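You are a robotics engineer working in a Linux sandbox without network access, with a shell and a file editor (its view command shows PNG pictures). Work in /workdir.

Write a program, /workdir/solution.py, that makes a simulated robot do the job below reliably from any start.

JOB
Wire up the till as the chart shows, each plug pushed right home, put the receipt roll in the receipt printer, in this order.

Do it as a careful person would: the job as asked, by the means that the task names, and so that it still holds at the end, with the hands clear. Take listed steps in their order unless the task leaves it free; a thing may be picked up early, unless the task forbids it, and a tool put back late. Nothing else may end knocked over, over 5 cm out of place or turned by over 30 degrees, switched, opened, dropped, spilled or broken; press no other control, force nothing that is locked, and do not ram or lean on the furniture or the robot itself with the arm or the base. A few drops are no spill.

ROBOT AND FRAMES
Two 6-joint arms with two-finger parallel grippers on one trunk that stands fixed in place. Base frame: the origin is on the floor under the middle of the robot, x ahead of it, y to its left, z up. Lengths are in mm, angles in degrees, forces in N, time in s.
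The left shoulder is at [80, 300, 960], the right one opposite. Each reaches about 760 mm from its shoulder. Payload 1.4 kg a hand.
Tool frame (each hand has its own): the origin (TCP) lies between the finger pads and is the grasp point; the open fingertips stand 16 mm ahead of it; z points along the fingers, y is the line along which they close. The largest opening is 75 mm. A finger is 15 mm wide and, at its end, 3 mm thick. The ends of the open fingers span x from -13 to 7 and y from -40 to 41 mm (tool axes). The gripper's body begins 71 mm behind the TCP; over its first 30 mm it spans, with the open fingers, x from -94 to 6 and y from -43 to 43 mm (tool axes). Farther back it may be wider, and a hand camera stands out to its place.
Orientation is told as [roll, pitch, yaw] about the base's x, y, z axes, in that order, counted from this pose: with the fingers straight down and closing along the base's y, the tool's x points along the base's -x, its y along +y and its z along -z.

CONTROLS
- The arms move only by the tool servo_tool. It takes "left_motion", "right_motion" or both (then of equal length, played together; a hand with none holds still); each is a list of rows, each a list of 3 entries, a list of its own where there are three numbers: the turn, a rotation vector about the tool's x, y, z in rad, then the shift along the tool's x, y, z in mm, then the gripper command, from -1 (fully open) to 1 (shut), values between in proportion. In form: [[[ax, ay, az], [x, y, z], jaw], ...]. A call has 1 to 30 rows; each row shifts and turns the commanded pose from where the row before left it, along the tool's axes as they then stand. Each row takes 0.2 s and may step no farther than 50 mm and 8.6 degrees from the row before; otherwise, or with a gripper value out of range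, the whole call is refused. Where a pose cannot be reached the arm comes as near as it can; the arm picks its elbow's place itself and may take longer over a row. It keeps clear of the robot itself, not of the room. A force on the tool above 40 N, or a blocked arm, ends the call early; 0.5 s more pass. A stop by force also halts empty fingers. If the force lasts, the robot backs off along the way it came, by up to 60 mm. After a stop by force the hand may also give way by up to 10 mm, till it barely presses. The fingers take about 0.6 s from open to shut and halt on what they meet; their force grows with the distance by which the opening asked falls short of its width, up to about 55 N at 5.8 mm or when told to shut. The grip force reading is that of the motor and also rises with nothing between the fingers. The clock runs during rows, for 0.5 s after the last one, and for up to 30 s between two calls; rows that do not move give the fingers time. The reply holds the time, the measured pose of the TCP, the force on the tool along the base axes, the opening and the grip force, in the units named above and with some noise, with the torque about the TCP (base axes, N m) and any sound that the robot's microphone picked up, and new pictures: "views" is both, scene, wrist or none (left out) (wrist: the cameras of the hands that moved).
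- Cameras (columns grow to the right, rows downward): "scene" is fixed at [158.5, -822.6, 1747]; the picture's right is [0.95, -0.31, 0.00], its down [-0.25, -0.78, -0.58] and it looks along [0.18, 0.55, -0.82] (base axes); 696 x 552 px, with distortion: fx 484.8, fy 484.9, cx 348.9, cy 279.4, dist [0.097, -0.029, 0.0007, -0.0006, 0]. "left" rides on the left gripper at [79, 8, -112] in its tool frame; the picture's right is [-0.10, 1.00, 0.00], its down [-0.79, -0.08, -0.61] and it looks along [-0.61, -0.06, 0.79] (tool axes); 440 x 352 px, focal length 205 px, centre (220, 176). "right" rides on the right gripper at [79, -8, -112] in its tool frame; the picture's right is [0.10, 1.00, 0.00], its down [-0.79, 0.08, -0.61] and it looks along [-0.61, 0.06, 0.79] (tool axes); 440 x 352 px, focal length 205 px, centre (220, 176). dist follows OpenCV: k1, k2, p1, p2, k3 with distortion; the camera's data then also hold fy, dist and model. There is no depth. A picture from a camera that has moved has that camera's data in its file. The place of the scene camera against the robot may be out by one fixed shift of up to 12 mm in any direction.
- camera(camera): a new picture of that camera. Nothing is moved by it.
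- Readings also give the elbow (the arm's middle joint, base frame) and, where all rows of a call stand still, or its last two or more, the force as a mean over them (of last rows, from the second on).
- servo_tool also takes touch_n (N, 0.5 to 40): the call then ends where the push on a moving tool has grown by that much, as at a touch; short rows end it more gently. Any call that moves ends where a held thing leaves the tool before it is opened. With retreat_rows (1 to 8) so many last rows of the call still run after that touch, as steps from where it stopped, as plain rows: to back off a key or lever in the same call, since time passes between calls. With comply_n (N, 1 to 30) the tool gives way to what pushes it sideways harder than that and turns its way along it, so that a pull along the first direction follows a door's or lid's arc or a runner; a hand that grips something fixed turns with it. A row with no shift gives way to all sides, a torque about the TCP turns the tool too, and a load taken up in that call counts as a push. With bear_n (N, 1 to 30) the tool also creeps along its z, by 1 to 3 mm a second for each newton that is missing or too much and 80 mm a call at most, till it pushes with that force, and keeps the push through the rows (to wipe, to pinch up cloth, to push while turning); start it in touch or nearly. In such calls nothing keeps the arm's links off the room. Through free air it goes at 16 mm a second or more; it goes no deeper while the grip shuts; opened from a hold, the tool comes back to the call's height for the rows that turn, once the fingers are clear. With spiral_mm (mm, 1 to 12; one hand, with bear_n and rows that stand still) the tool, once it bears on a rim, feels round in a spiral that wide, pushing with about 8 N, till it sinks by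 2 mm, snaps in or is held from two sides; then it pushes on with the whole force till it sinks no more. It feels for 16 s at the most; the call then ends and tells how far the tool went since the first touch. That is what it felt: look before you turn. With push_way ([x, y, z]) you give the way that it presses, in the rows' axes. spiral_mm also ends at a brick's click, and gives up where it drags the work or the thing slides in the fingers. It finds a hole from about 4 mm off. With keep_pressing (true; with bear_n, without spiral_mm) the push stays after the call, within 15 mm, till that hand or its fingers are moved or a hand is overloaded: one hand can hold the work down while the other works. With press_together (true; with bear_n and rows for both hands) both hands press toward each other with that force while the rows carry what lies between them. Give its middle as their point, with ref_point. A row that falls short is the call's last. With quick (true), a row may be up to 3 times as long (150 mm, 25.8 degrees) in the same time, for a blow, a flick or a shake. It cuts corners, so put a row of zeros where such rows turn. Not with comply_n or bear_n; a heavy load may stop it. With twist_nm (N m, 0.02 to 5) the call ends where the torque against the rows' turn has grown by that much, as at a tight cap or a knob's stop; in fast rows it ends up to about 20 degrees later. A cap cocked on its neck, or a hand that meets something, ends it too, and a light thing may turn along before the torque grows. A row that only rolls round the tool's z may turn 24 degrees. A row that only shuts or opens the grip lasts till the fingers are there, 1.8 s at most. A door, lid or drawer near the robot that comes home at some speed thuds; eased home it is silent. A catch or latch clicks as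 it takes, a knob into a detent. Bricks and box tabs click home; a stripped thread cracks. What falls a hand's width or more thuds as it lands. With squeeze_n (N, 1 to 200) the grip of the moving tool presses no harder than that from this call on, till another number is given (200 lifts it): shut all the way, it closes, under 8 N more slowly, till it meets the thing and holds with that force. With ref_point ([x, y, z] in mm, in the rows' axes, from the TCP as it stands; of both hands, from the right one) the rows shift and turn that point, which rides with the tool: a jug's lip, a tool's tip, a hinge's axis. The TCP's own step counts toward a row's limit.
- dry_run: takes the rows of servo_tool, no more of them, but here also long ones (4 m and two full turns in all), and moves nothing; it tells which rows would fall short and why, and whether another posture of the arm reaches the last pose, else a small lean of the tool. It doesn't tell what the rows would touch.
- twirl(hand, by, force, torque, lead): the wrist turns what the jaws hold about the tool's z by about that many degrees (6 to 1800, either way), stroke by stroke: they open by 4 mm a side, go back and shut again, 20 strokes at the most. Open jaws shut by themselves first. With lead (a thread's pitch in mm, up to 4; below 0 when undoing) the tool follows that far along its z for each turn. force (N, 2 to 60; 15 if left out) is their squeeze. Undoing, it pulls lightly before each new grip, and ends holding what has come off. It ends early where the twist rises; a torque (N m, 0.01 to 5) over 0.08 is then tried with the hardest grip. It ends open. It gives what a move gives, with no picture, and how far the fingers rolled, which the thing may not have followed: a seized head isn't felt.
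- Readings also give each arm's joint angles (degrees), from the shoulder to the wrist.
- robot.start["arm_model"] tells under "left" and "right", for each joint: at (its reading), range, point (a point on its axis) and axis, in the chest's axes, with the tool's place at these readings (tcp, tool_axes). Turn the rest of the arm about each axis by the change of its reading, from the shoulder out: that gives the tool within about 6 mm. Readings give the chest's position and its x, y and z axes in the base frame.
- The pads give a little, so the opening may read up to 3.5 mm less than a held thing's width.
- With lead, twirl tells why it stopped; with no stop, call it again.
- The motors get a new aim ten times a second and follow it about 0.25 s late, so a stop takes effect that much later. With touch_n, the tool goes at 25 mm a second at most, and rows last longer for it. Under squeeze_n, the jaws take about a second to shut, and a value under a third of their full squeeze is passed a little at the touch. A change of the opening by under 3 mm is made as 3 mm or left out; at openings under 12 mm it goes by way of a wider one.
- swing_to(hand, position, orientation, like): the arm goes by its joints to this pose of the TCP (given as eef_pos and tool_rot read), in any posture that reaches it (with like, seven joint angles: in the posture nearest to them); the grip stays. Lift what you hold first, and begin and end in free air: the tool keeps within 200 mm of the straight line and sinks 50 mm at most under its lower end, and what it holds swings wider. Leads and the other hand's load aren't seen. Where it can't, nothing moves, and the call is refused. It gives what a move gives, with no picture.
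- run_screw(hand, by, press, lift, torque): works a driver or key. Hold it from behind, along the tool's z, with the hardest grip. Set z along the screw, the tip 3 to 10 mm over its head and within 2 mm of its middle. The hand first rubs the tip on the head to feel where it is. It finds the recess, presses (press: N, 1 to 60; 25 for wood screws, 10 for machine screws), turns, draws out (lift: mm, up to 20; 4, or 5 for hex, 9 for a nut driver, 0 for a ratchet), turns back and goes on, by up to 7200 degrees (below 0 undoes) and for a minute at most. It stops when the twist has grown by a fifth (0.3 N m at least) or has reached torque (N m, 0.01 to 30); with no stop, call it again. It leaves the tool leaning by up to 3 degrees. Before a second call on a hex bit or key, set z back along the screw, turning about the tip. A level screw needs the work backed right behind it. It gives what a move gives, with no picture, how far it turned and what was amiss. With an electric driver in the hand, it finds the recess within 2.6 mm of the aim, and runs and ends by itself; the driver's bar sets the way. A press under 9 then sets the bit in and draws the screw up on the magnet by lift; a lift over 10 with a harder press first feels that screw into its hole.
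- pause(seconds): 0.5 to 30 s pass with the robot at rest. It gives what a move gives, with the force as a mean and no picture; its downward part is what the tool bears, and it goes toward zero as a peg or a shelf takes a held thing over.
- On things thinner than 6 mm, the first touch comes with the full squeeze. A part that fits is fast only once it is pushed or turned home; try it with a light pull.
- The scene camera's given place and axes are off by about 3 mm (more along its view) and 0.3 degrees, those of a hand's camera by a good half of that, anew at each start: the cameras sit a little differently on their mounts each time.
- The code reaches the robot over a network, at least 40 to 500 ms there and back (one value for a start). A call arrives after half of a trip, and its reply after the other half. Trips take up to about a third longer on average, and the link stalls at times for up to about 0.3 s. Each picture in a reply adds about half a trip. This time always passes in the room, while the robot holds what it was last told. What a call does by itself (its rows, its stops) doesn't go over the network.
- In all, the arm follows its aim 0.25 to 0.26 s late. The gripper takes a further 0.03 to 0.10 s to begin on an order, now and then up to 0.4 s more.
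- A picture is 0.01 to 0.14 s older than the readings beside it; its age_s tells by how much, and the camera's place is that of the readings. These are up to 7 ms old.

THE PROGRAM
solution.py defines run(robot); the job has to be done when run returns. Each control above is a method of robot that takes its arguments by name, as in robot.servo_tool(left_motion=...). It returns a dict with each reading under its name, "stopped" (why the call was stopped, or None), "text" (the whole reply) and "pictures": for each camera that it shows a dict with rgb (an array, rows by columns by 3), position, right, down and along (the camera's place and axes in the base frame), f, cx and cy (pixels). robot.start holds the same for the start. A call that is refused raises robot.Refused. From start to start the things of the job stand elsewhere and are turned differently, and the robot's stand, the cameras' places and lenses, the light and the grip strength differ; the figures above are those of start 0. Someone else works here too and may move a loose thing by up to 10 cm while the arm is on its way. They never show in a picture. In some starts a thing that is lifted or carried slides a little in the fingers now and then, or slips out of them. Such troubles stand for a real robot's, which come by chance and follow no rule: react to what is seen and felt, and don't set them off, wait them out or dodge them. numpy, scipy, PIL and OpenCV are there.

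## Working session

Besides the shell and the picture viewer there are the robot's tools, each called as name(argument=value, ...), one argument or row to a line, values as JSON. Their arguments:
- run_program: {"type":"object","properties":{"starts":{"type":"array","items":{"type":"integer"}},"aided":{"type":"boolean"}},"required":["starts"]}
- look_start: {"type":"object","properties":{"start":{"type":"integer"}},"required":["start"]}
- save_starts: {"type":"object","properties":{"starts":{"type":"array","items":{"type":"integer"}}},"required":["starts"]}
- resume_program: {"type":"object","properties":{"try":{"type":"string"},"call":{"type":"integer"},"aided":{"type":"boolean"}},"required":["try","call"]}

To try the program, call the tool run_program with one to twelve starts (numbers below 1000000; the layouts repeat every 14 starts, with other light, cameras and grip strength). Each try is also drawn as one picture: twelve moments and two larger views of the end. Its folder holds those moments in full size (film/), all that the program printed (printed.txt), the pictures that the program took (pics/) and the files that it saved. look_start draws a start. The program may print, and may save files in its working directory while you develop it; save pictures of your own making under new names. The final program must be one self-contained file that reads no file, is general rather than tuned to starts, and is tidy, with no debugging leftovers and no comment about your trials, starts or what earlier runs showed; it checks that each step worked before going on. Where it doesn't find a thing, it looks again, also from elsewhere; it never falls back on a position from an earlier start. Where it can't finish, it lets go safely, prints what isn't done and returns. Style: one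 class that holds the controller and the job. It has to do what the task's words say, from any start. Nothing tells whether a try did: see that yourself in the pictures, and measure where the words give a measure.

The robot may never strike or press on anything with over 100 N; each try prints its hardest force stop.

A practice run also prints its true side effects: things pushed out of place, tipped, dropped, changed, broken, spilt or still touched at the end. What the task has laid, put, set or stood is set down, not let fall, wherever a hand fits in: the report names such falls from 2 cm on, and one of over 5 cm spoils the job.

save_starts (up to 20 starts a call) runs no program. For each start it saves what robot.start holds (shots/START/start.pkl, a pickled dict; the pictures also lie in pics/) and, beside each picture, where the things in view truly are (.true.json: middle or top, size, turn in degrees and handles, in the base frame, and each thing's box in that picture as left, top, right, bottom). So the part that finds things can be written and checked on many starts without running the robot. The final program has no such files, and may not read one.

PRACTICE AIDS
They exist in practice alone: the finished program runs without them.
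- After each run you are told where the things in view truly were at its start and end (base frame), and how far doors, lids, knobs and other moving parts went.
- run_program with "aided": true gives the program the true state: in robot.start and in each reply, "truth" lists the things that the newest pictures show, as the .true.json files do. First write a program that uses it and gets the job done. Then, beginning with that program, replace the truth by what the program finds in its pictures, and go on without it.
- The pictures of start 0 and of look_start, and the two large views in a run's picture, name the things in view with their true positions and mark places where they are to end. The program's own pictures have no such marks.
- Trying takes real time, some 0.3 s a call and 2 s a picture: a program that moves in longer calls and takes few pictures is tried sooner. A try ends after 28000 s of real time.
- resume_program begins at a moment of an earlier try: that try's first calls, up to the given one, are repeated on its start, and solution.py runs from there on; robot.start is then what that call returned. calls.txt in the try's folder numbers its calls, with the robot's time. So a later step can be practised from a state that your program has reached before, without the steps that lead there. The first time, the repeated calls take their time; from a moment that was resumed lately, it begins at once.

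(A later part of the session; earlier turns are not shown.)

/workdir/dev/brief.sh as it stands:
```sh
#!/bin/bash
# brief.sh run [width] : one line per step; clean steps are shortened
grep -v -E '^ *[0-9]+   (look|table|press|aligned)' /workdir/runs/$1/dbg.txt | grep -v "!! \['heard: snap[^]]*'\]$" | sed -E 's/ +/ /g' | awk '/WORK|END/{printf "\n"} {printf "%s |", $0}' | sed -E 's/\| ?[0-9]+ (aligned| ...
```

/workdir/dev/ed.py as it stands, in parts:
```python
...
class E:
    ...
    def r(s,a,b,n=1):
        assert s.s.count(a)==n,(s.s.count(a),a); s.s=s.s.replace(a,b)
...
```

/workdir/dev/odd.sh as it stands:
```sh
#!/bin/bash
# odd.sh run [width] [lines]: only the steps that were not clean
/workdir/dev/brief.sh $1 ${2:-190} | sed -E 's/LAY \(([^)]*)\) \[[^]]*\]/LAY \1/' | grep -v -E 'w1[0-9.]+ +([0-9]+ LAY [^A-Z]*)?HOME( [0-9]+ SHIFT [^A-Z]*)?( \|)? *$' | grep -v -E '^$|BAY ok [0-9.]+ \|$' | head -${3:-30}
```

```bash
cd /workdir && python - <<'EOF'
import sys; sys.path.insert(0,'/workdir/dev')
from ed import E
with E('src/a_model.py') as e:
    e.r("TRUNK = np.array([((-80, -420, 790), (160, 420, 850)), ((-80, -345, 0), (105, 345, 1000))])","TRUNK = np.array([((-80, -435, 770), (160, 435, 845)), ((-80, -350, 0), (105, 350, 1000))])")
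with E('src/e_core.py') as e:
    e.r("< 32 + margin / 8","< 35 + margin / 2")
EOF
./build.sh none.py; cat dev/fake.py | head -60; cd dev; time OMP_NUM_THREADS=1 python fake.py 0 3 2>&1 | tail -30 | cut -c1-200
```

```text
"planning check without the simulator: true plug poses, nominal arms"
from t3 import *; import sys
def job(i):
    s=load(i); j=TillJob(SimpleNamespace(start=s)); j.rough=j.till=true_station(i)
    j.plugs=[SimpleNamespace(kind=c,pose=p,socket=None,share=1,fresh=True) for c,p in tplugs(i)]
    j.roll=SimpleNamespace(kind='roll',pose=frame((-45.8,325.3,29)))
    def follow(arm,poses,pace=30):
        for p in poses: arm.joints=j.joints_for(arm,p,arm.joints,1)
    j.follow=follow; j.drive=lambda *a,**k:True; j.review=lambda p:False; j.search=lambda f,*a:f()
    for a in j.arms: a.ready=True; a.opening=a.width=3; j.park(a)
    return j
def g4(g): return ('(t%g l%g k%g r%g s%g u%g)'%tuple(g)).replace('t43 ','').replace('l0 ','').replace('l-0 ','').replace('k0 ','').replace('r22 ','').replace('s-3 ','').replace('u0','').replace('()','')
def p3(T): return '%.0f,%.0f'%(*T[:2,3],)
if __name__=='__main__':
  for i in map(int,sys.argv[1:]):
    j=job(i); t=time.time(); out=[]
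    def pick(arm,plug,grip,**k):
        j.turn_to(arm); h=grip_pose(plug.kind,plug.pose,grip); j.travel(arm,j.hover(h),130); j.follow(arm,[h]); arm.width=15; j.note_grip(arm,plug); out.append(arm.name[0]+g4(grip))
    def plug_in(arm,so):
        p=arm.held; p.cant=0; j.travel(arm,j.stand_off(arm,so,j.in_hand(arm)),max(SOCKETS[so][1][2]+25,95),j.slack_pull(arm)); p.socket=so; p.pose=seated(so); arm.held=None
        e=j.loose_ends(p.kind); out.append(('>'+p3(e[0].pose) if e else '|') if so.startswith('till') or e else 'NOLAY')
    def lay_down(arm,places,roll): arm.held.pose=places[0]; arm.held=None; out.append('SHIFT'); j.follow(arm,[shifted(j.hand(arm),[0,0,50])])
    lw=j.laying_way
    def laying_way(arm,so,pl):
        r=lw(arm,so,pl)
        if r: P=r[2]@j.in_hand(arm); out.append('[z%.0f y%.0f]'%(P[2,3],heading(P)))
        return r
    j.laying_way=laying_way
    j.pick,j.plug_in,j.lay_down=pick,plug_in,lay_down; j.draw_back=lambda arm:j.follow(arm,[shifted(j.hand(arm),[-35,0,0])])
    for so in ORDER:
        try:
            for _ in range(4):
                if so in j.open_sockets(): j.work_on(so)
        except Setback as e:
            out.append('FAIL %s %s'%(so,e))
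            for a in j.arms: a.held=None
        if len(sys.argv)==2: print(so,round(time.time()-t),*out,flush=True); out.clear()
    print(i,round(time.time()-t),*out)
0 19 l(t35 l18 s0 ) SHIFT l [z421 y-50] >-150,-62 r(k12 ) | l(t35 s-10 ) [z421 y-0] >-166,1 r(t35 k12 s-7 ) | r(t48.5 s-10 ) [z400 y20] >-135,-411 r | r [z421 y20] >-135,-556 r | r(t0 l18 r12 s0 ) SHI
3 13 l(k-12 ) [z421 y-25] >-135,-121 l | l(k-12 ) [z421 y20] >-166,1 l | r(t35 l-18 s0 ) SHIFT r(t48.5 k-12 s-10 ) [z400 y20] >-135,-411 r | r [z400 y20] >-135,-556 r | r(t48.5 k12 ) [z400 y-0] >-135,
real	0m32.892s
user	0m32.827s
sys	0m0.049s
```

run_program(
  starts=[182,183,184,185,186,187,188,189,190,192,193,194],
)

```text
start 182: the program ran to its end; ended at 1047 s after 381 calls; force stops 0; side effects: none; picture: runs/027_start182/film.png
truly, at the start (base frame, mm): white lead middle [470.0, 142.0, 744.0]; white plug middle [459.0, -31.0, 746.0], turned 177.0 degrees; white plug middle [472.0, 316.0, 747.0], turned 1.0 degrees; yellow lead middle [490.0, 69.0, 745.0]; yellow plug middle [512.0, -102.0, 747.0], turned -178.0 degrees; yellow plug middle [442.0, 237.0, 748.0], turned 21.0 degrees; red lead middle [463.0, -346.0, 743.0]; red plug middle [449.0, -171.0, 747.0], turned 4.0 degrees; red plug middle [476.0, -521.0, 747.0], turned -176.0 degrees; green lead middle [369.0, -476.0, 743.0]; green plug middle [369.0, -302.0, 745.0], turned 0.0 degrees; green plug middle [369.0, -649.0, 745.0], turned 180.0 degrees; blue lead middle [521.0, -382.0, 743.0]; blue plug middle [521.0, -208.0, 745.0], turned 0.0 degrees; blue plug middle [521.0, -555.0, 745.0], turned 180.0 degrees; receipt roll middle [500.0, 225.0, 769.0], turned 0.0 degrees
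truly, at the end (base frame, mm): white lead middle [462.0, 17.0, 797.0]; white plug middle [529.0, -100.0, 843.0], turned -90.0 degrees; white plug middle [528.0, 134.0, 770.0], turned -88.0 degrees; yellow lead middle [448.0, -54.0, 795.0]; yellow plug middle [530.0, 30.0, 780.0], turned -90.0 degrees; yellow plug middle [531.0, -150.0, 843.0], turned -90.0 degrees; red lead middle [437.0, -222.0, 792.0]; red plug middle [531.0, -200.0, 843.0], turned -90.0 degrees; red plug middle [531.0, -260.0, 780.0], turned -90.0 degrees; green lead middle [450.0, -313.0, 786.0]; green plug middle [529.0, -250.0, 843.0], turned -90.0 degrees; green plug middle [528.0, -405.0, 780.0], turned -90.0 degrees; blue lead middle [464.0, -397.0, 787.0]; blue plug middle [528.0, -300.0, 843.0], turned -90.0 degrees; blue plug middle [529.0, -515.0, 780.0], turned -90.0 degrees; receipt roll middle [602.0, 32.0, 804.0], turned 0.0 degrees
The till is wired up and the roll is in the printer.

start 183: the program ran to its end; ended at 947 s after 344 calls; force stops 0; side effects: none; picture: runs/027_start183/film.png
truly, at the start (base frame, mm): white lead middle [345.0, 136.0, 743.0]; white plug middle [312.0, -35.0, 746.0], turned 169.0 degrees; white plug middle [377.0, 306.0, 746.0], turned -11.0 degrees; yellow lead middle [419.0, 135.0, 744.0]; yellow plug middle [408.0, -43.0, 747.0], turned 173.0 degrees; yellow plug middle [450.0, 305.0, 747.0], turned -7.0 degrees; red lead middle [416.0, -395.0, 743.0]; red plug middle [417.0, -226.0, 747.0], turned -11.0 degrees; red plug middle [426.0, -567.0, 747.0], turned 177.0 degrees; green lead middle [305.0, -370.0, 743.0]; green plug middle [303.0, -197.0, 745.0], turned 1.0 degrees; green plug middle [307.0, -544.0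, 745.0], turned -179.0 degrees; blue lead middle [450.0, -496.0, 745.0]; blue plug middle [438.0, -330.0, 746.0], turned -8.0 degrees; blue plug middle [454.0, -661.0, 745.0], turned 167.0 degrees; receipt roll middle [450.0, 225.0, 769.0], turned 0.0 degrees
truly, at the end (base frame, mm): white lead middle [412.0, 18.0, 798.0]; white plug middle [479.0, -100.0, 843.0], turned -90.0 degrees; white plug middle [479.0, 135.0, 770.0], turned -89.0 degrees; yellow lead middle [398.0, -55.0, 793.0]; yellow plug middle [481.0, 30.0, 780.0], turned -90.0 degrees; yellow plug middle [481.0, -150.0, 843.0], turned -90.0 degrees; red lead middle [387.0, -221.0, 792.0]; red plug middle [481.0, -200.0, 843.0], turned -90.0 degrees; red plug middle [481.0, -260.0, 780.0], turned -90.0 degrees; green lead middle [398.0, -316.0, 786.0]; green plug middle [479.0, -250.0, 843.0], turned -90.0 degrees; green plug middle [478.0, -405.0, 780.0], turned -90.0 degrees; blue lead middle [413.0, -398.0, 788.0]; blue plug middle [479.0, -300.0, 843.0], turned -90.0 degrees; blue plug middle [478.0, -515.0, 780.0], turned -90.0 degrees; receipt roll middle [550.0, 29.0, 804.0], turned -1.0 degrees
The till is wired up and the roll is in the printer.

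start 184: the program ran to its end; ended at 1016 s after 373 calls; force stops 0; side effects: none; picture: runs/027_start184/film.png
truly, at the start (base frame, mm): white lead middle [327.0, 206.0, 743.0]; white plug middle [347.0, 33.0, 746.0], turned -173.0 degrees; white plug middle [307.0, 378.0, 746.0], turned 7.0 degrees; yellow lead middle [419.0, 111.0, 743.0]; yellow plug middle [445.0, -62.0, 747.0], turned -171.0 degrees; yellow plug middle [393.0, 285.0, 747.0], turned 8.0 degrees; red lead middle [469.0, -342.0, 743.0]; red plug middle [459.0, -167.0, 747.0], turned 3.0 degrees; red plug middle [479.0, -517.0, 747.0], turned -177.0 degrees; green lead middle [313.0, -277.0, 743.0]; green plug middle [310.0, -103.0, 745.0], turned 1.0 degrees; green plug middle [316.0, -450.0, 745.0], turned -179.0 degrees; blue lead middle [415.0, -340.0, 743.0]; blue plug middle [393.0, -168.0, 745.0], turned 7.0 degrees; blue plug middle [437.0, -512.0, 745.0], turned -173.0 degrees; receipt roll middle [450.0, 325.0, 769.0], turned 0.0 degrees
truly, at the end (base frame, mm): white lead middle [412.0, 118.0, 797.0]; white plug middle [479.0, 0.0, 843.0], turned -90.0 degrees; white plug middle [479.0, 235.0, 770.0], turned -90.0 degrees; yellow lead middle [398.0, 46.0, 794.0]; yellow plug middle [481.0, -50.0, 843.0], turned -90.0 degrees; yellow plug middle [481.0, 130.0, 780.0], turned -90.0 degrees; red lead middle [388.0, -122.0, 793.0]; red plug middle [481.0, -160.0, 780.0], turned -90.0 degrees; red plug middle [481.0, -100.0, 843.0], turned -90.0 degrees; green lead middle [397.0, -218.0, 788.0]; green plug middle [478.0, -150.0, 843.0], turned -90.0 degrees; green plug middle [479.0, -305.0, 780.0], turned -90.0 degrees; blue lead middle [413.0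, -298.0, 788.0]; blue plug middle [479.0, -200.0, 843.0], turned -90.0 degrees; blue plug middle [478.0, -415.0, 780.0], turned -90.0 degrees; receipt roll middle [550.0, 129.0, 804.0], turned 0.0 degrees
The till is wired up and the roll is in the printer.

start 185: the program ran to its end; ended at 1305 s after 446 calls; force stops 0; side effects: none; picture: runs/027_start185/film.png
truly, at the start (base frame, mm): white lead middle [395.0, 59.0, 743.0]; white plug middle [404.0, -112.0, 746.0], turned 177.0 degrees; white plug middle [395.0, 229.0, 747.0], turned -9.0 degrees; yellow lead middle [382.0, 196.0, 743.0]; yellow plug middle [390.0, 20.0, 748.0], turned -179.0 degrees; yellow plug middle [357.0, 371.0, 747.0], turned 10.0 degrees; red lead middle [443.0, -370.0, 743.0]; red plug middle [447.0, -195.0, 747.0], turned -1.0 degrees; red plug middle [439.0, -546.0, 747.0], turned 179.0 degrees; green lead middle [310.0, -366.0, 743.0]; green plug middle [325.0, -194.0, 745.0], turned -5.0 degrees; blue lead middle [350.0, -282.0, 743.0]; blue plug middle [320.0, -110.0, 745.0], turned 5.0 degrees; blue plug middle [350.0, -455.0, 745.0], turned -175.0 degrees; receipt roll middle [450.0, 325.0, 769.0], turned 0.0 degrees; receipt printer top [550.0, 130.0, 780.0], turned -90.0 degrees
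truly, at the end (base frame, mm): white lead middle [416.0, 120.0, 803.0]; white plug middle [479.0, 235.0, 770.0], turned -90.0 degrees; white plug middle [479.0, 0.0, 843.0], turned 131.0 degrees; yellow lead middle [396.0, 44.0, 795.0]; yellow plug middle [480.0, -50.0, 843.0], turned -90.0 degrees; yellow plug middle [481.0, 130.0, 780.0], turned -90.0 degrees; red lead middle [388.0, -122.0, 792.0]; red plug middle [480.0, -160.0, 780.0], turned -90.0 degrees; red plug middle [481.0, -100.0, 843.0], turned -90.0 degrees; green lead middle [398.0, -215.0, 788.0]; green plug middle [478.0, -150.0, 844.0], turned -90.0 degrees; green plug middle [478.0, -305.0, 780.0], turned -90.0 degrees; blue lead middle [407.0, -303.0, 792.0]; blue plug middle [479.0, -200.0, 843.0], turned -90.0 degrees; blue plug middle [479.0, -415.0, 780.0], turned -90.0 degrees; receipt roll middle [551.0, 129.0, 804.0], turned 0.0 degrees
The till is wired up and the roll is in the printer.

start 186: the program ran to its end; ended at 906 s after 345 calls; force stops 0; side effects: none; picture: runs/027_start186/film.png
truly, at the start (base frame, mm): white lead middle [378.0, 143.0, 743.0]; white plug middle [376.0, -31.0, 746.0], turned 179.0 degrees; white plug middle [380.0, 317.0, 746.0], turned -1.0 degrees; yellow lead middle [530.0, 190.0, 743.0]; yellow plug middle [511.0, 13.0, 747.0], turned 178.0 degrees; yellow plug middle [523.0, 363.0, 747.0], turned -2.0 degrees; red lead middle [495.0, -411.0, 743.0]; red plug middle [512.0, -237.0, 747.0], turned -6.0 degrees; red plug middle [478.0, -586.0, 747.0], turned 174.0 degrees; green lead middle [358.0, -284.0, 743.0]; green plug middle [352.0, -110.0, 745.0], turned 2.0 degrees; green plug middle [364.0, -457.0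, 745.0], turned -178.0 degrees; blue lead middle [435.0, -314.0, 743.0]; blue plug middle [440.0, -140.0, 745.0], turned -2.0 degrees; blue plug middle [430.0, -487.0, 745.0], turned 178.0 degrees; receipt roll middle [500.0, 275.0, 769.0], turned 0.0 degrees
truly, at the end (base frame, mm): white lead middle [462.0, 68.0, 797.0]; white plug middle [529.0, -50.0, 843.0], turned -90.0 degrees; white plug middle [529.0, 185.0, 770.0], turned -89.0 degrees; yellow lead middle [445.0, -23.0, 797.0]; yellow plug middle [531.0, -100.0, 843.0], turned -90.0 degrees; yellow plug middle [531.0, 80.0, 780.0], turned -90.0 degrees; red lead middle [438.0, -172.0, 793.0]; red plug middle [531.0, -210.0, 780.0], turned -90.0 degrees; red plug middle [531.0, -150.0, 843.0], turned -90.0 degrees; green lead middle [448.0, -265.0, 787.0]; green plug middle [529.0, -200.0, 843.0], turned -90.0 degrees; green plug middle [529.0, -355.0, 780.0], turned -90.0 degrees; blue lead middle [463.0, -348.0, 788.0]; blue plug middle [528.0, -250.0, 843.0], turned -90.0 degrees; blue plug middle [528.0, -465.0, 780.0], turned -90.0 degrees; receipt roll middle [597.0, 81.0, 804.0], turned -1.0 degrees
The till is wired up and the roll is in the printer.

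start 187: the program ran to its end; ended at 1193 s after 418 calls; force stops 0; side effects: none; picture: runs/027_start187/film.png
truly, at the start (base frame, mm): white lead middle [315.0, 7.0, 743.0]; white plug middle [318.0, -167.0, 746.0], turned -179.0 degrees; white plug middle [311.0, 181.0, 746.0], turned 1.0 degrees; yellow lead middle [408.0, 86.0, 743.0]; yellow plug middle [438.0, -87.0, 747.0], turned -170.0 degrees; yellow plug middle [379.0, 259.0, 747.0], turned 10.0 degrees; red lead middle [429.0, -407.0, 744.0]; red plug middle [400.0, -234.0, 747.0], turned 9.0 degrees; red plug middle [454.0, -580.0, 747.0], turned -174.0 degrees; green lead middle [309.0, -409.0, 743.0]; green plug middle [296.0, -236.0, 745.0], turned 4.0 degrees; green plug middle [322.0, -582.0, 745.0], turned -176.0 degrees; blue lead middle [433.0, -424.0, 743.0]; blue plug middle [464.0, -253.0, 745.0], turned -10.0 degrees; blue plug middle [401.0, -594.0, 745.0], turned 169.0 degrees; receipt roll middle [450.0, 225.0, 769.0], turned 0.0 degrees
truly, at the end (base frame, mm): white lead middle [410.0, 18.0, 794.0]; white plug middle [478.0, -99.0, 842.0], turned -92.0 degrees; white plug middle [478.0, 134.0, 770.0], turned -87.0 degrees; yellow lead middle [398.0, -54.0, 795.0]; yellow plug middle [480.0, 30.0, 780.0], turned -90.0 degrees; yellow plug middle [481.0, -150.0, 843.0], turned -90.0 degrees; red lead middle [386.0, -232.0, 793.0]; red plug middle [481.0, -200.0, 843.0], turned -90.0 degrees; red plug middle [481.0, -260.0, 780.0], turned -90.0 degrees; green lead middle [399.0, -315.0, 786.0]; green plug middle [479.0, -250.0, 843.0], turned -90.0 degrees; green plug middle [479.0, -405.0, 780.0], turned -90.0 degrees; blue lead middle [413.0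, -398.0, 788.0]; blue plug middle [479.0, -300.0, 843.0], turned -90.0 degrees; blue plug middle [479.0, -515.0, 780.0], turned -90.0 degrees; receipt roll middle [549.0, 33.0, 804.0], turned 0.0 degrees
The till is wired up and the roll is in the printer.

start 188: the program ran to its end; ended at 1216 s after 423 calls; force stops 0; side effects: none; picture: runs/027_start188/film.png
truly, at the start (base frame, mm): white lead middle [414.0, 64.0, 743.0]; white plug middle [434.0, -109.0, 746.0], turned -173.0 degrees; white plug middle [394.0, 236.0, 746.0], turned 7.0 degrees; yellow lead middle [457.0, -13.0, 743.0]; yellow plug middle [456.0, -188.0, 747.0], turned 180.0 degrees; yellow plug middle [459.0, 163.0, 747.0], turned -1.0 degrees; red lead middle [425.0, -375.0, 743.0]; red plug middle [406.0, -202.0, 747.0], turned 5.0 degrees; red plug middle [444.0, -548.0, 747.0], turned -175.0 degrees; green lead middle [350.0, -300.0, 743.0]; green plug middle [353.0, -127.0, 745.0], turned -1.0 degrees; green plug middle [347.0, -474.0, 745.0], turned 179.0 degrees; blue lead middle [416.0, -447.0, 744.0]; blue plug middle [447.0, -276.0, 746.0], turned -12.0 degrees; blue plug middle [403.0, -620.0, 745.0], turned 180.0 degrees; receipt roll middle [450.0, 275.0, 769.0], turned 0.0 degrees
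truly, at the end (base frame, mm): white lead middle [412.0, 69.0, 798.0]; white plug middle [479.0, -50.0, 843.0], turned -91.0 degrees; white plug middle [479.0, 185.0, 770.0], turned -90.0 degrees; yellow lead middle [398.0, -7.0, 790.0]; yellow plug middle [480.0, -100.0, 843.0], turned -90.0 degrees; yellow plug middle [480.0, 80.0, 780.0], turned -89.0 degrees; red lead middle [389.0, -169.0, 794.0]; red plug middle [481.0, -210.0, 780.0], turned -90.0 degrees; red plug middle [481.0, -150.0, 843.0], turned -90.0 degrees; green lead middle [398.0, -264.0, 787.0]; green plug middle [478.0, -200.0, 843.0], turned -90.0 degrees; green plug middle [478.0, -355.0, 780.0], turned -90.0 degrees; blue lead middle [414.0, -348.0, 788.0]; blue plug middle [479.0, -250.0, 843.0], turned -90.0 degrees; blue plug middle [479.0, -465.0, 780.0], turned -90.0 degrees; receipt roll middle [553.0, 79.0, 804.0], turned 0.0 degrees
The till is wired up and the roll is in the printer.

start 189: the program ran to its end; ended at 1187 s after 422 calls; force stops 0; side effects: none; picture: runs/027_start189/film.png
truly, at the start (base frame, mm): white lead middle [333.0, 107.0, 743.0]; white plug middle [322.0, -65.0, 746.0], turned -180.0 degrees; white plug middle [382.0, 268.0, 746.0], turned -26.0 degrees; yellow lead middle [372.0, 9.0, 743.0]; yellow plug middle [368.0, -165.0, 747.0], turned -180.0 degrees; yellow plug middle [397.0, 180.0, 747.0], turned -15.0 degrees; red lead middle [444.0, -424.0, 743.0]; red plug middle [428.0, -249.0, 747.0], turned 6.0 degrees; red plug middle [462.0, -598.0, 747.0], turned -174.0 degrees; green lead middle [303.0, -464.0, 743.0]; green plug middle [288.0, -291.0, 745.0], turned 5.0 degrees; green plug middle [318.0, -637.0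, 745.0], turned -175.0 degrees; blue lead middle [330.0, -391.0, 743.0]; blue plug middle [301.0, -220.0, 745.0], turned 10.0 degrees; blue plug middle [358.0, -562.0, 745.0], turned -170.0 degrees; receipt roll middle [450.0, 225.0, 769.0], turned 0.0 degrees
truly, at the end (base frame, mm): white lead middle [413.0, 18.0, 798.0]; white plug middle [479.0, -100.0, 843.0], turned -90.0 degrees; yellow lead middle [399.0, -56.0, 790.0]; yellow plug middle [481.0, -150.0, 843.0], turned -90.0 degrees; yellow plug middle [480.0, 30.0, 780.0], turned -89.0 degrees; red lead middle [389.0, -221.0, 792.0]; red plug middle [480.0, -260.0, 780.0], turned -90.0 degrees; red plug middle [481.0, -200.0, 843.0], turned -90.0 degrees; green lead middle [399.0, -314.0, 786.0]; green plug middle [479.0, -250.0, 843.0], turned -90.0 degrees; green plug middle [479.0, -405.0, 780.0], turned -90.0 degrees; blue lead middle [413.0, -397.0, 788.0]; blue plug middle [478.0, -514.0, 780.0], turned -91.0 degrees; blue plug middle [479.0, -300.0, 843.0], turned -90.0 degrees; receipt roll middle [554.0, 31.0, 804.0], turned 0.0 degrees; receipt printer top [550.0, 30.0, 780.0], turned -90.0 degrees
The till is wired up and the roll is in the printer.

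start 190: the program ran to its end; ended at 1173 s after 407 calls; force stops 0; side effects: none; picture: runs/027_start190/film.png
truly, at the start (base frame, mm): white lead middle [306.0, 188.0, 743.0]; white plug middle [312.0, 15.0, 746.0], turned -178.0 degrees; white plug middle [301.0, 362.0, 746.0], turned 2.0 degrees; yellow lead middle [376.0, 136.0, 743.0]; yellow plug middle [365.0, -39.0, 747.0], turned 176.0 degrees; yellow plug middle [388.0, 311.0, 747.0], turned -4.0 degrees; red lead middle [458.0, -291.0, 743.0]; red plug middle [450.0, -116.0, 747.0], turned 3.0 degrees; red plug middle [467.0, -466.0, 747.0], turned -177.0 degrees; green lead middle [309.0, -271.0, 743.0]; green plug middle [299.0, -97.0, 745.0], turned 3.0 degrees; green plug middle [319.0, -444.0, 745.0], turned -177.0 degrees; blue lead middle [372.0, -287.0, 743.0]; blue plug middle [360.0, -114.0, 745.0], turned 4.0 degrees; blue plug middle [383.0, -460.0, 745.0], turned -176.0 degrees; receipt roll middle [450.0, 325.0, 769.0], turned 0.0 degrees
truly, at the end (base frame, mm): white lead middle [413.0, 118.0, 796.0]; white plug middle [479.0, 0.0, 843.0], turned -90.0 degrees; white plug middle [479.0, 235.0, 770.0], turned -90.0 degrees; yellow lead middle [397.0, 45.0, 795.0]; yellow plug middle [481.0, -50.0, 843.0], turned -90.0 degrees; yellow plug middle [481.0, 130.0, 780.0], turned -90.0 degrees; red lead middle [388.0, -116.0, 794.0]; red plug middle [481.0, -100.0, 843.0], turned -90.0 degrees; red plug middle [481.0, -160.0, 780.0], turned -90.0 degrees; green lead middle [398.0, -216.0, 786.0]; green plug middle [478.0, -150.0, 843.0], turned -90.0 degrees; green plug middle [479.0, -305.0, 780.0], turned -90.0 degrees; blue lead middle [413.0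, -298.0, 789.0]; blue plug middle [479.0, -200.0, 843.0], turned -90.0 degrees; blue plug middle [479.0, -415.0, 780.0], turned -90.0 degrees; receipt roll middle [553.0, 131.0, 804.0], turned 0.0 degrees
The till is wired up and the roll is in the printer.

start 192: the program ran to its end; ended at 1080 s after 402 calls; force stops 0; side effects: none; picture: runs/027_start192/film.png
truly, at the start (base frame, mm): white lead middle [354.0, 120.0, 743.0]; white plug middle [343.0, -53.0, 746.0], turned 177.0 degrees; white plug middle [364.0, 293.0, 746.0], turned -3.0 degrees; yellow lead middle [448.0, 162.0, 743.0]; yellow plug middle [486.0, -9.0, 747.0], turned -168.0 degrees; yellow plug middle [411.0, 333.0, 747.0], turned 12.0 degrees; red lead middle [515.0, -411.0, 743.0]; red plug middle [487.0, -238.0, 747.0], turned 9.0 degrees; red plug middle [544.0, -584.0, 747.0], turned -171.0 degrees; green lead middle [355.0, -384.0, 743.0]; green plug middle [369.0, -211.0, 745.0], turned -5.0 degrees; green plug middle [340.0, -557.0, 745.0], turned 175.0 degrees; blue lead middle [448.0, -309.0, 743.0]; blue plug middle [486.0, -140.0, 745.0], turned -12.0 degrees; blue plug middle [411.0, -478.0, 745.0], turned 168.0 degrees; receipt roll middle [500.0, 275.0, 769.0], turned 0.0 degrees
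truly, at the end (base frame, mm): white lead middle [462.0, 68.0, 797.0]; white plug middle [529.0, -50.0, 843.0], turned -90.0 degrees; white plug middle [529.0, 185.0, 770.0], turned -89.0 degrees; yellow lead middle [449.0, -6.0, 790.0]; yellow plug middle [531.0, -100.0, 843.0], turned -90.0 degrees; yellow plug middle [531.0, 80.0, 780.0], turned -90.0 degrees; red lead middle [439.0, -174.0, 792.0]; red plug middle [531.0, -210.0, 780.0], turned -90.0 degrees; red plug middle [531.0, -150.0, 843.0], turned -90.0 degrees; green lead middle [448.0, -265.0, 787.0]; green plug middle [528.0, -200.0, 843.0], turned -90.0 degrees; green plug middle [529.0, -355.0, 780.0], turned -90.0 degrees; blue lead middle [463.0, -348.0, 788.0]; blue plug middle [529.0, -250.0, 843.0], turned -90.0 degrees; blue plug middle [529.0, -465.0, 780.0], turned -90.0 degrees; receipt roll middle [599.0, 80.0, 804.0], turned 0.0 degrees
The till is wired up and the roll is in the printer.

start 193: the program ran to its end; ended at 1009 s after 380 calls; force stops 0; side effects: none; picture: runs/027_start193/film.png
truly, at the start (base frame, mm): white lead middle [312.0, 176.0, 743.0]; white plug middle [298.0, 2.0, 746.0], turned 175.0 degrees; white plug middle [326.0, 349.0, 746.0], turned -5.0 degrees; yellow lead middle [388.0, 175.0, 743.0]; yellow plug middle [407.0, 0.0, 747.0], turned -174.0 degrees; yellow plug middle [369.0, 349.0, 747.0], turned 6.0 degrees; red lead middle [438.0, -216.0, 743.0]; red plug middle [454.0, -41.0, 747.0], turned -5.0 degrees; red plug middle [422.0, -391.0, 747.0], turned 175.0 degrees; green lead middle [300.0, -246.0, 743.0]; green plug middle [307.0, -73.0, 745.0], turned -2.0 degrees; green plug middle [293.0, -420.0, 745.0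], turned 178.0 degrees; blue lead middle [485.0, -363.0, 743.0]; blue plug middle [451.0, -194.0, 745.0], turned 11.0 degrees; blue plug middle [516.0, -535.0, 745.0], turned -169.0 degrees; receipt roll middle [450.0, 375.0, 769.0], turned 0.0 degrees
truly, at the end (base frame, mm): white lead middle [412.0, 168.0, 795.0]; white plug middle [479.0, 50.0, 842.0], turned -90.0 degrees; white plug middle [479.0, 285.0, 770.0], turned -89.0 degrees; yellow lead middle [397.0, 96.0, 795.0]; yellow plug middle [481.0, 0.0, 843.0], turned -90.0 degrees; yellow plug middle [481.0, 180.0, 780.0], turned -90.0 degrees; red lead middle [387.0, -74.0, 790.0]; red plug middle [481.0, -50.0, 843.0], turned -90.0 degrees; red plug middle [480.0, -110.0, 779.0], turned -90.0 degrees; green lead middle [398.0, -166.0, 786.0]; green plug middle [478.0, -100.0, 843.0], turned -90.0 degrees; green plug middle [479.0, -255.0, 780.0], turned -90.0 degrees; blue lead middle [408.0, -255.0, 801.0]; blue plug middle [479.0, -150.0, 843.0], turned -90.0 degrees; blue plug middle [479.0, -365.0, 780.0], turned -90.0 degrees; receipt roll middle [551.0, 179.0, 804.0], turned -1.0 degrees
The till is wired up and the roll is in the printer.

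start 194: the program ran to its end; ended at 913 s after 339 calls; force stops 0; side effects: none; picture: runs/027_start194/film.png
truly, at the start (base frame, mm): white lead middle [329.0, 200.0, 743.0]; white plug middle [340.0, 26.0, 746.0], turned -176.0 degrees; white plug middle [318.0, 373.0, 746.0], turned 4.0 degrees; yellow lead middle [440.0, 90.0, 743.0]; yellow plug middle [465.0, -84.0, 747.0], turned -172.0 degrees; yellow plug middle [416.0, 264.0, 747.0], turned 8.0 degrees; red lead middle [378.0, -210.0, 744.0]; red plug middle [402.0, -35.0, 747.0], turned -6.0 degrees; red plug middle [356.0, -385.0, 747.0], turned 176.0 degrees; green lead middle [432.0, -371.0, 744.0]; green plug middle [467.0, -200.0, 745.0], turned -2.0 degrees; green plug middle [375.0, -535.0, 745.0], turned 164.0 degrees; blue lead middle [406.0, -269.0, 743.0]; blue plug middle [365.0, -108.0, 745.0], turned 2.0 degrees; blue plug middle [448.0, -428.0, 745.0], turned -178.0 degrees; receipt roll middle [450.0, 375.0, 769.0], turned 0.0 degrees
truly, at the end (base frame, mm): white lead middle [412.0, 168.0, 796.0]; white plug middle [479.0, 50.0, 843.0], turned -91.0 degrees; white plug middle [479.0, 285.0, 770.0], turned -90.0 degrees; yellow lead middle [397.0, 96.0, 795.0]; yellow plug middle [481.0, 0.0, 843.0], turned -90.0 degrees; yellow plug middle [480.0, 180.0, 780.0], turned -90.0 degrees; red lead middle [387.0, -69.0, 791.0]; red plug middle [481.0, -50.0, 843.0], turned -90.0 degrees; red plug middle [480.0, -110.0, 780.0], turned -91.0 degrees; green lead middle [398.0, -166.0, 787.0]; green plug middle [478.0, -100.0, 843.0], turned -90.0 degrees; green plug middle [479.0, -255.0, 780.0], turned -90.0 degrees; blue lead middle [413.0, -248.0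, 788.0]; blue plug middle [478.0, -150.0, 843.0], turned -90.0 degrees; blue plug middle [478.0, -365.0, 780.0], turned -90.0 degrees; receipt roll middle [552.0, 181.0, 804.0], turned 0.0 degrees
The till is wired up and the roll is in the printer.
```

```bash
cd /workdir && cp -r src src_v5 && for s in 182 183 184 185 186 187 188 189 190 192 193 194; do echo "== $s"; dev/odd.sh 027_start$s 170 14; done | head -120
```

```text
== 182
 23 SHIFT (-70 -0 7/-89) 0 |
 23 printer : l yellow (-33 -0 7/-89) (t35 l18 k0 r22 s0 u0) w14.9 |
 72 PRINTER : r yellow (-108 -106 7/-58) (t20 l0 k0 r22 s0 u7.7) w14.9 |
 268 scanner : r blue (-24 -456 6/-89) (t0 l18 k0 r12 s0 u0) w17.2 |
 381 END 1046.80 real 640 cpu 75 {} |
== 183
 132 drawer : r red (-68 -466 7/-93) (t48.5 l0 k12 r22 s-10 u0) w15.1 143 LAY -135 -411 7/-75 159 !! ["right : row 1 (row 1: the arm can't take that p
 165 DRAWER : r red (-124 -422 7/-70)  w15.1 184 !! ["right : row 1 (row 1: the arm can't take that pose from this posture; short by 0.0 mm and 3.0 degrees)"] HOME |
 190 card reader : r green (-188 -445 6/-89)  w15.8 198 LAY -135 -556 6/-75 214 !! ["right : row 1 (row 1: the arm can't take that pose from this postu
 220 CARDS : r green (-146 -553 6/-73)  w15.8 239 !! ["right : row 1 (row 1: the arm can't take that pose from this posture; short by 0.0 mm and 3.0 degrees)"] HOME |
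 273 SCANNER : r blue (-136 -660 6/-66)  w15.8 297 !! ["right : row 1 (row 1: the arm can't take that pose from this posture; short by 0.0 mm and 3.0 degrees)"] HOME |
 344 END 946.90 real 589 cpu 58 {} |
== 184
 77 power supply : l white (-185 379 7/94)  w12.1 85 LAY -166 1 6/-75 85 LAY (-110 -30 6/-75) [421, 0, -40, 20] HOME |
 135 drawer : r red (-35 -168 7/92) (t20 l-18 k0 r22 s0 u0) w16.8 |
 237 CARDS : r green (-148 -553 6/-71)  w16.0 M HOME |
 373 END 1016.00 real 668 cpu 71 {} |
== 185
 54 PRINTER : r yellow (-106 -119 6/-60) (t35 l0 k0 r22 s0 u7.7) w14.8 |
 68 PRINTER : r yellow (-71 -145 7/-69)  w15.1 M HOME 105 SHIFT (-82 -231 6/-95) 0 |
 105 power supply : r white (-57 -231 8/-125) (t35 l0 k200 r22 s0 u7.15) 107 SB lies tipped 107 SHIFT (-85 -234 6/-93) 0 |
 107 power supply : r white (-60 -234 9/-123)R21P7 (t20 l-18 k180 r22 s0 u7.15) 109 SB lies tipped 109 SHIFT (-110 -236 6/-123) 0 |
 109 power supply : r white (-60 -236 9/-123)R40P6 (t35 l-34 k160 r22 s0 u7.15) 118 SB the fingers missed 122 SHIFT (-85 -244 6/-110) 0 |
 122 power supply : r white (-60 -244 7/-110) (t20 l-10 k180 r22 s0 u0) w12.0 |
 136 power supply : l white (-84 -244 6/-113) (t43 l9 k12 r12 s1 u0) w11.2 148 LAY -166 1 6/-75 149 !! ['heard: thud', 'stopped in row 30 (left hand): 
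 151 power supply : l white (-140 -209 7/-76) (t43 l0 k12 r22 s-3 u0) 153 SB lies tipped |
 212 drawer : r red (-45 -196 7/88) (t35 l-18 k0 r22 s0 u0) w16.1 |
 294 card reader : r green (-201 -540 6/-95)  w15.9 302 LAY -135 -556 6/-75 319 !! ["right : row 1 (row 1: the arm can't take that pose from this post
 325 CARDS : r green (-152 -554 6/-73)  w15.9 344 !! ["right : row 1 (row 1: the arm can't take that pose from this posture; short by 0.0 mm and 3.0 degrees)"] HOME |
 378 SCANNER : r blue (-168 -623 6/-74)  w15.9 398 !! ["right : row 1 (row 1: the arm can't take that pose from this posture; short by 0.0 mm and 3.0 degrees)"] HOME |
 446 END 1305.00 real 822 cpu 102 {'power supply': 6} |
== 186
 130 drawer : r red (-32 -189 7/84) (t35 l-18 k0 r22 s0 u0) w15.9 |
 345 END 905.60 real 575 cpu 61 {} |
== 187
 106 POWER : l white (-215 -6 6/-102) (t43 l0 k12 r12 s-3 u0) w12.0 out 3.00 0.66 HOME |
 174 DRAWER : r red (-89 -452 7/-59) (t43 l0 k0 r12 s-10 u0) 182 SB lies on another face than it seemed to 184 SHIFT (-112 -425 7/-88) 145.00 |
 184 DRAWER : r red (-87 -455 8/-58)R90 (t0 l0 k0 r12 s0 u8.8) 186 SB has moved 186 SHIFT (-112 -440 7/-108) 145.00 |
 186 DRAWER : r red (-87 -440 7/-78)R84 (t0 l-10 k0 r22 s0 u8.8) 194 SB lies on another face than it seemed to 196 SHIFT None None |
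 196 DRAWER : r red (-16 -160 40/0) (t48.5 l0 k0 r22 s-7 u0) w15.0 207 !! ['heard: pop'] 207 LAY -135 -411 7/-75 HOME |
 418 END 1192.40 real 716 cpu 85 {'DRAWER': 4, 'red': 1} |
== 188
 21 SHIFT (-70 183 7/89) 0 |
 21 printer : l yellow (-35 213 6/89) (t20 l10 k180 r22 s0 u0) 24 SB has moved |
 24 printer : r yellow (-38 201 8/90) (t43 l0 k-12 r22 s-3 u0) w15.1 34 LAY -166 -104 7/-75 M HOME 66 SHIFT (-180 -130 7/-114) 0 |
 66 PRINTER : r yellow (-155 -130 7/-54) (t0 l0 k180 r22 s0 u7.7) 68 SB has moved |
 68 PRINTER : r yellow (-166 -125 8/-58) (t43 l0 k0 r22 s-7 u0) 71 SB has moved |
 71 PRINTER : r yellow (-153 -137 10/-56) (t43 l0 k0 r22 s1 u0) w15.1 M M 112 SB did not go into the PRINTER socket |
 256 card reader : r green (-148 -425 6/-90) (t20 l0 k0 r22 s0 u6.05) w15.8 |
 423 END 1215.50 real 728 cpu 76 {'printer': 1, 'PRINTER': 3} |
== 189
 137 drawer : r red (-63 -151 7/92) (t20 l-18 k0 r22 s0 u0) w16.5 |
 182 DRAWER : r red (-130 -423 9/-73) (t20 l0 k0 r22 s0 u7.7) w14.7 |
 269 scanner : r blue (-194 -119 6/99) (t48.5 l0 k-12 r22 s-3 u0) w15.9 277 LAY -135 -666 6/-75 278 !! ['heard: thud', 'stopped in row 9 (right hand): 
 282 scanner : r blue (-225 -93 6/114) (t0 l0 k180 r12 s0 u6.05) w15.7 |
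 296 scanner : r blue (-198 -4 6/112) (t48.5 l0 k-12 r22 s-3 u0) w15.9 304 LAY -135 -666 6/-75 313 SB sits askew in the fingers |
 422 END 1187.30 real 698 cpu 83 {'scanner': 3} |
== 190
 49 PRINTER : l yellow (-161 -64 7/-57)  57 SB lies on another face than it seemed to 59 SHIFT None None |
 59 PRINTER : l yellow (-16 130 40/0)  w15.0 71 !! ['heard: pop'] 71 LAY -166 -54 7/-75 HOME 92 SHIFT (-76 -149 7/-84) 0 |
 92 PRINTER : l yellow (-176 -119 7/-84) (t35 l0 k0 r12 s0 u7.7) w14.7 |
 187 drawer : r red (-28 -465 7/-85) (t20 l18 k0 r22 s0 u0) w16.8 |
 407 END 1172.40 real 726 cpu 96 {'PRINTER': 3, 'yellow': 1} |
== 192
 77 power supply : l white (-176 347 6/85)  w12.0 85 LAY -166 1 6/-75 101 !! ["left : row 1 (row 1: the arm can't take that pose from this posture; sh
 136 drawer : r red (-57 -189 7/100) (t48.5 l0 k-12 r22 s-10 u0) w15.1 147 LAY -166 -394 7/-75 147 LAY (-150 -352 7/-75) [400, 0, -20, 20] HOME |
 167 DRAWER : r red (-139 -375 7/-39) (t43 l0 k0 r22 s-7 u0) 177 SB lies on another face than it seemed to 179 SHIFT None None |
 179 DRAWER : r red (-16 -160 40/0) (t48.5 l0 k0 r22 s-10 u0) w15.1 190 !! ['heard: pop'] 190 LAY -150 -352 7/-75 HOME |
 402 END 1080.20 real 669 cpu 81 {'DRAWER': 2, 'red': 1} |
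== 193
 230 CARDS : r green (-132 -540 6/-61)  w15.6 M HOME 269 SHIFT (-70 -586 6/-84) 0 |
 269 scanner : r blue (17 -586 8/-84) (t20 l0 k20 r22 s0 u0) w16.1 |
 380 END 1008.80 real 617 cpu 68 {} |
== 194
 23 printer : l yellow (-78 214 7/98) (t35 l0 k-12 r22 s-7 u0) w15.0 33 LAY -166 -104 7/-75 50 !! ["left : row 1 (row 1: the arm can't take that pose f
 81 power supply : l white (-180 327 7/90)  w12.0 90 LAY -166 1 6/-75 107 !! ["left : row 1 (row 1: the arm can't take that pose from this posture; sh
 339 END 913.30 real 572 cpu 56 {} |
```

```bash
cd /workdir/dev && (time OMP_NUM_THREADS=1 python fake.py 9) 2>&1 | tail -20 | cut -c1-250; ls /workdir/runs | tail -30; ls /workdir/shots/9 /workdir/shots/9/pics
```

```text
receipt printer 1 l(t20 s-13 ) [z421 y-0] >-135,-121
till PRINTER 2 l |
power supply 3 l(s-7 ) [z421 y-0] >-135,-251 FAIL power supply the plug in the till POWER socket cannot be gripped
till POWER 3
cash drawer 6 l(t48.5 k12 s-10 ) [z421 y-50] >-135,-361
till DRAWER 7 l |
card reader 32 l [z400 y-45] [z400 y-45] [z400 y-45] [z400 y-45] [z400 y-45] [z400 y-45] [z400 y-45] [z400 y-45] [z400 y-45] [z400 y-45] [z400 y-45] [z400 y-45] [z421 y-50] >-135,-401 l NOLAY
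till CARDS 32
scanner 131 l(t0 k180 s0 ) SHIFT l(t35 s-7 ) [z396 y-50] >-150,-392 l(t48.5 l-30 ) >-150,-392
till SCANNER 132 l(k12 ) |
9 132

real	2m12.217s
user	2m12.130s
sys	0m0.040s
023_start157
023_start158
023_start159
023_start160
023_start161
023_start162
023_start164
023_start165
023_start167
024_start168
024_start169
024_start173
024_start175
024_start176
024_start181
025_start9
026_start23
026_start9
027_start182
027_start183
027_start184
027_start185
027_start186
027_start187
027_start188
027_start189
027_start190
027_start192
027_start193
027_start194
/workdir/shots/9:
pics
start.pkl

/workdir/shots/9/pics:
000_left.json
000_left.png
000_left.true.json
000_right.json
000_right.png
000_right.true.json
000_scene.json
000_scene.png
000_scene.true.json
```

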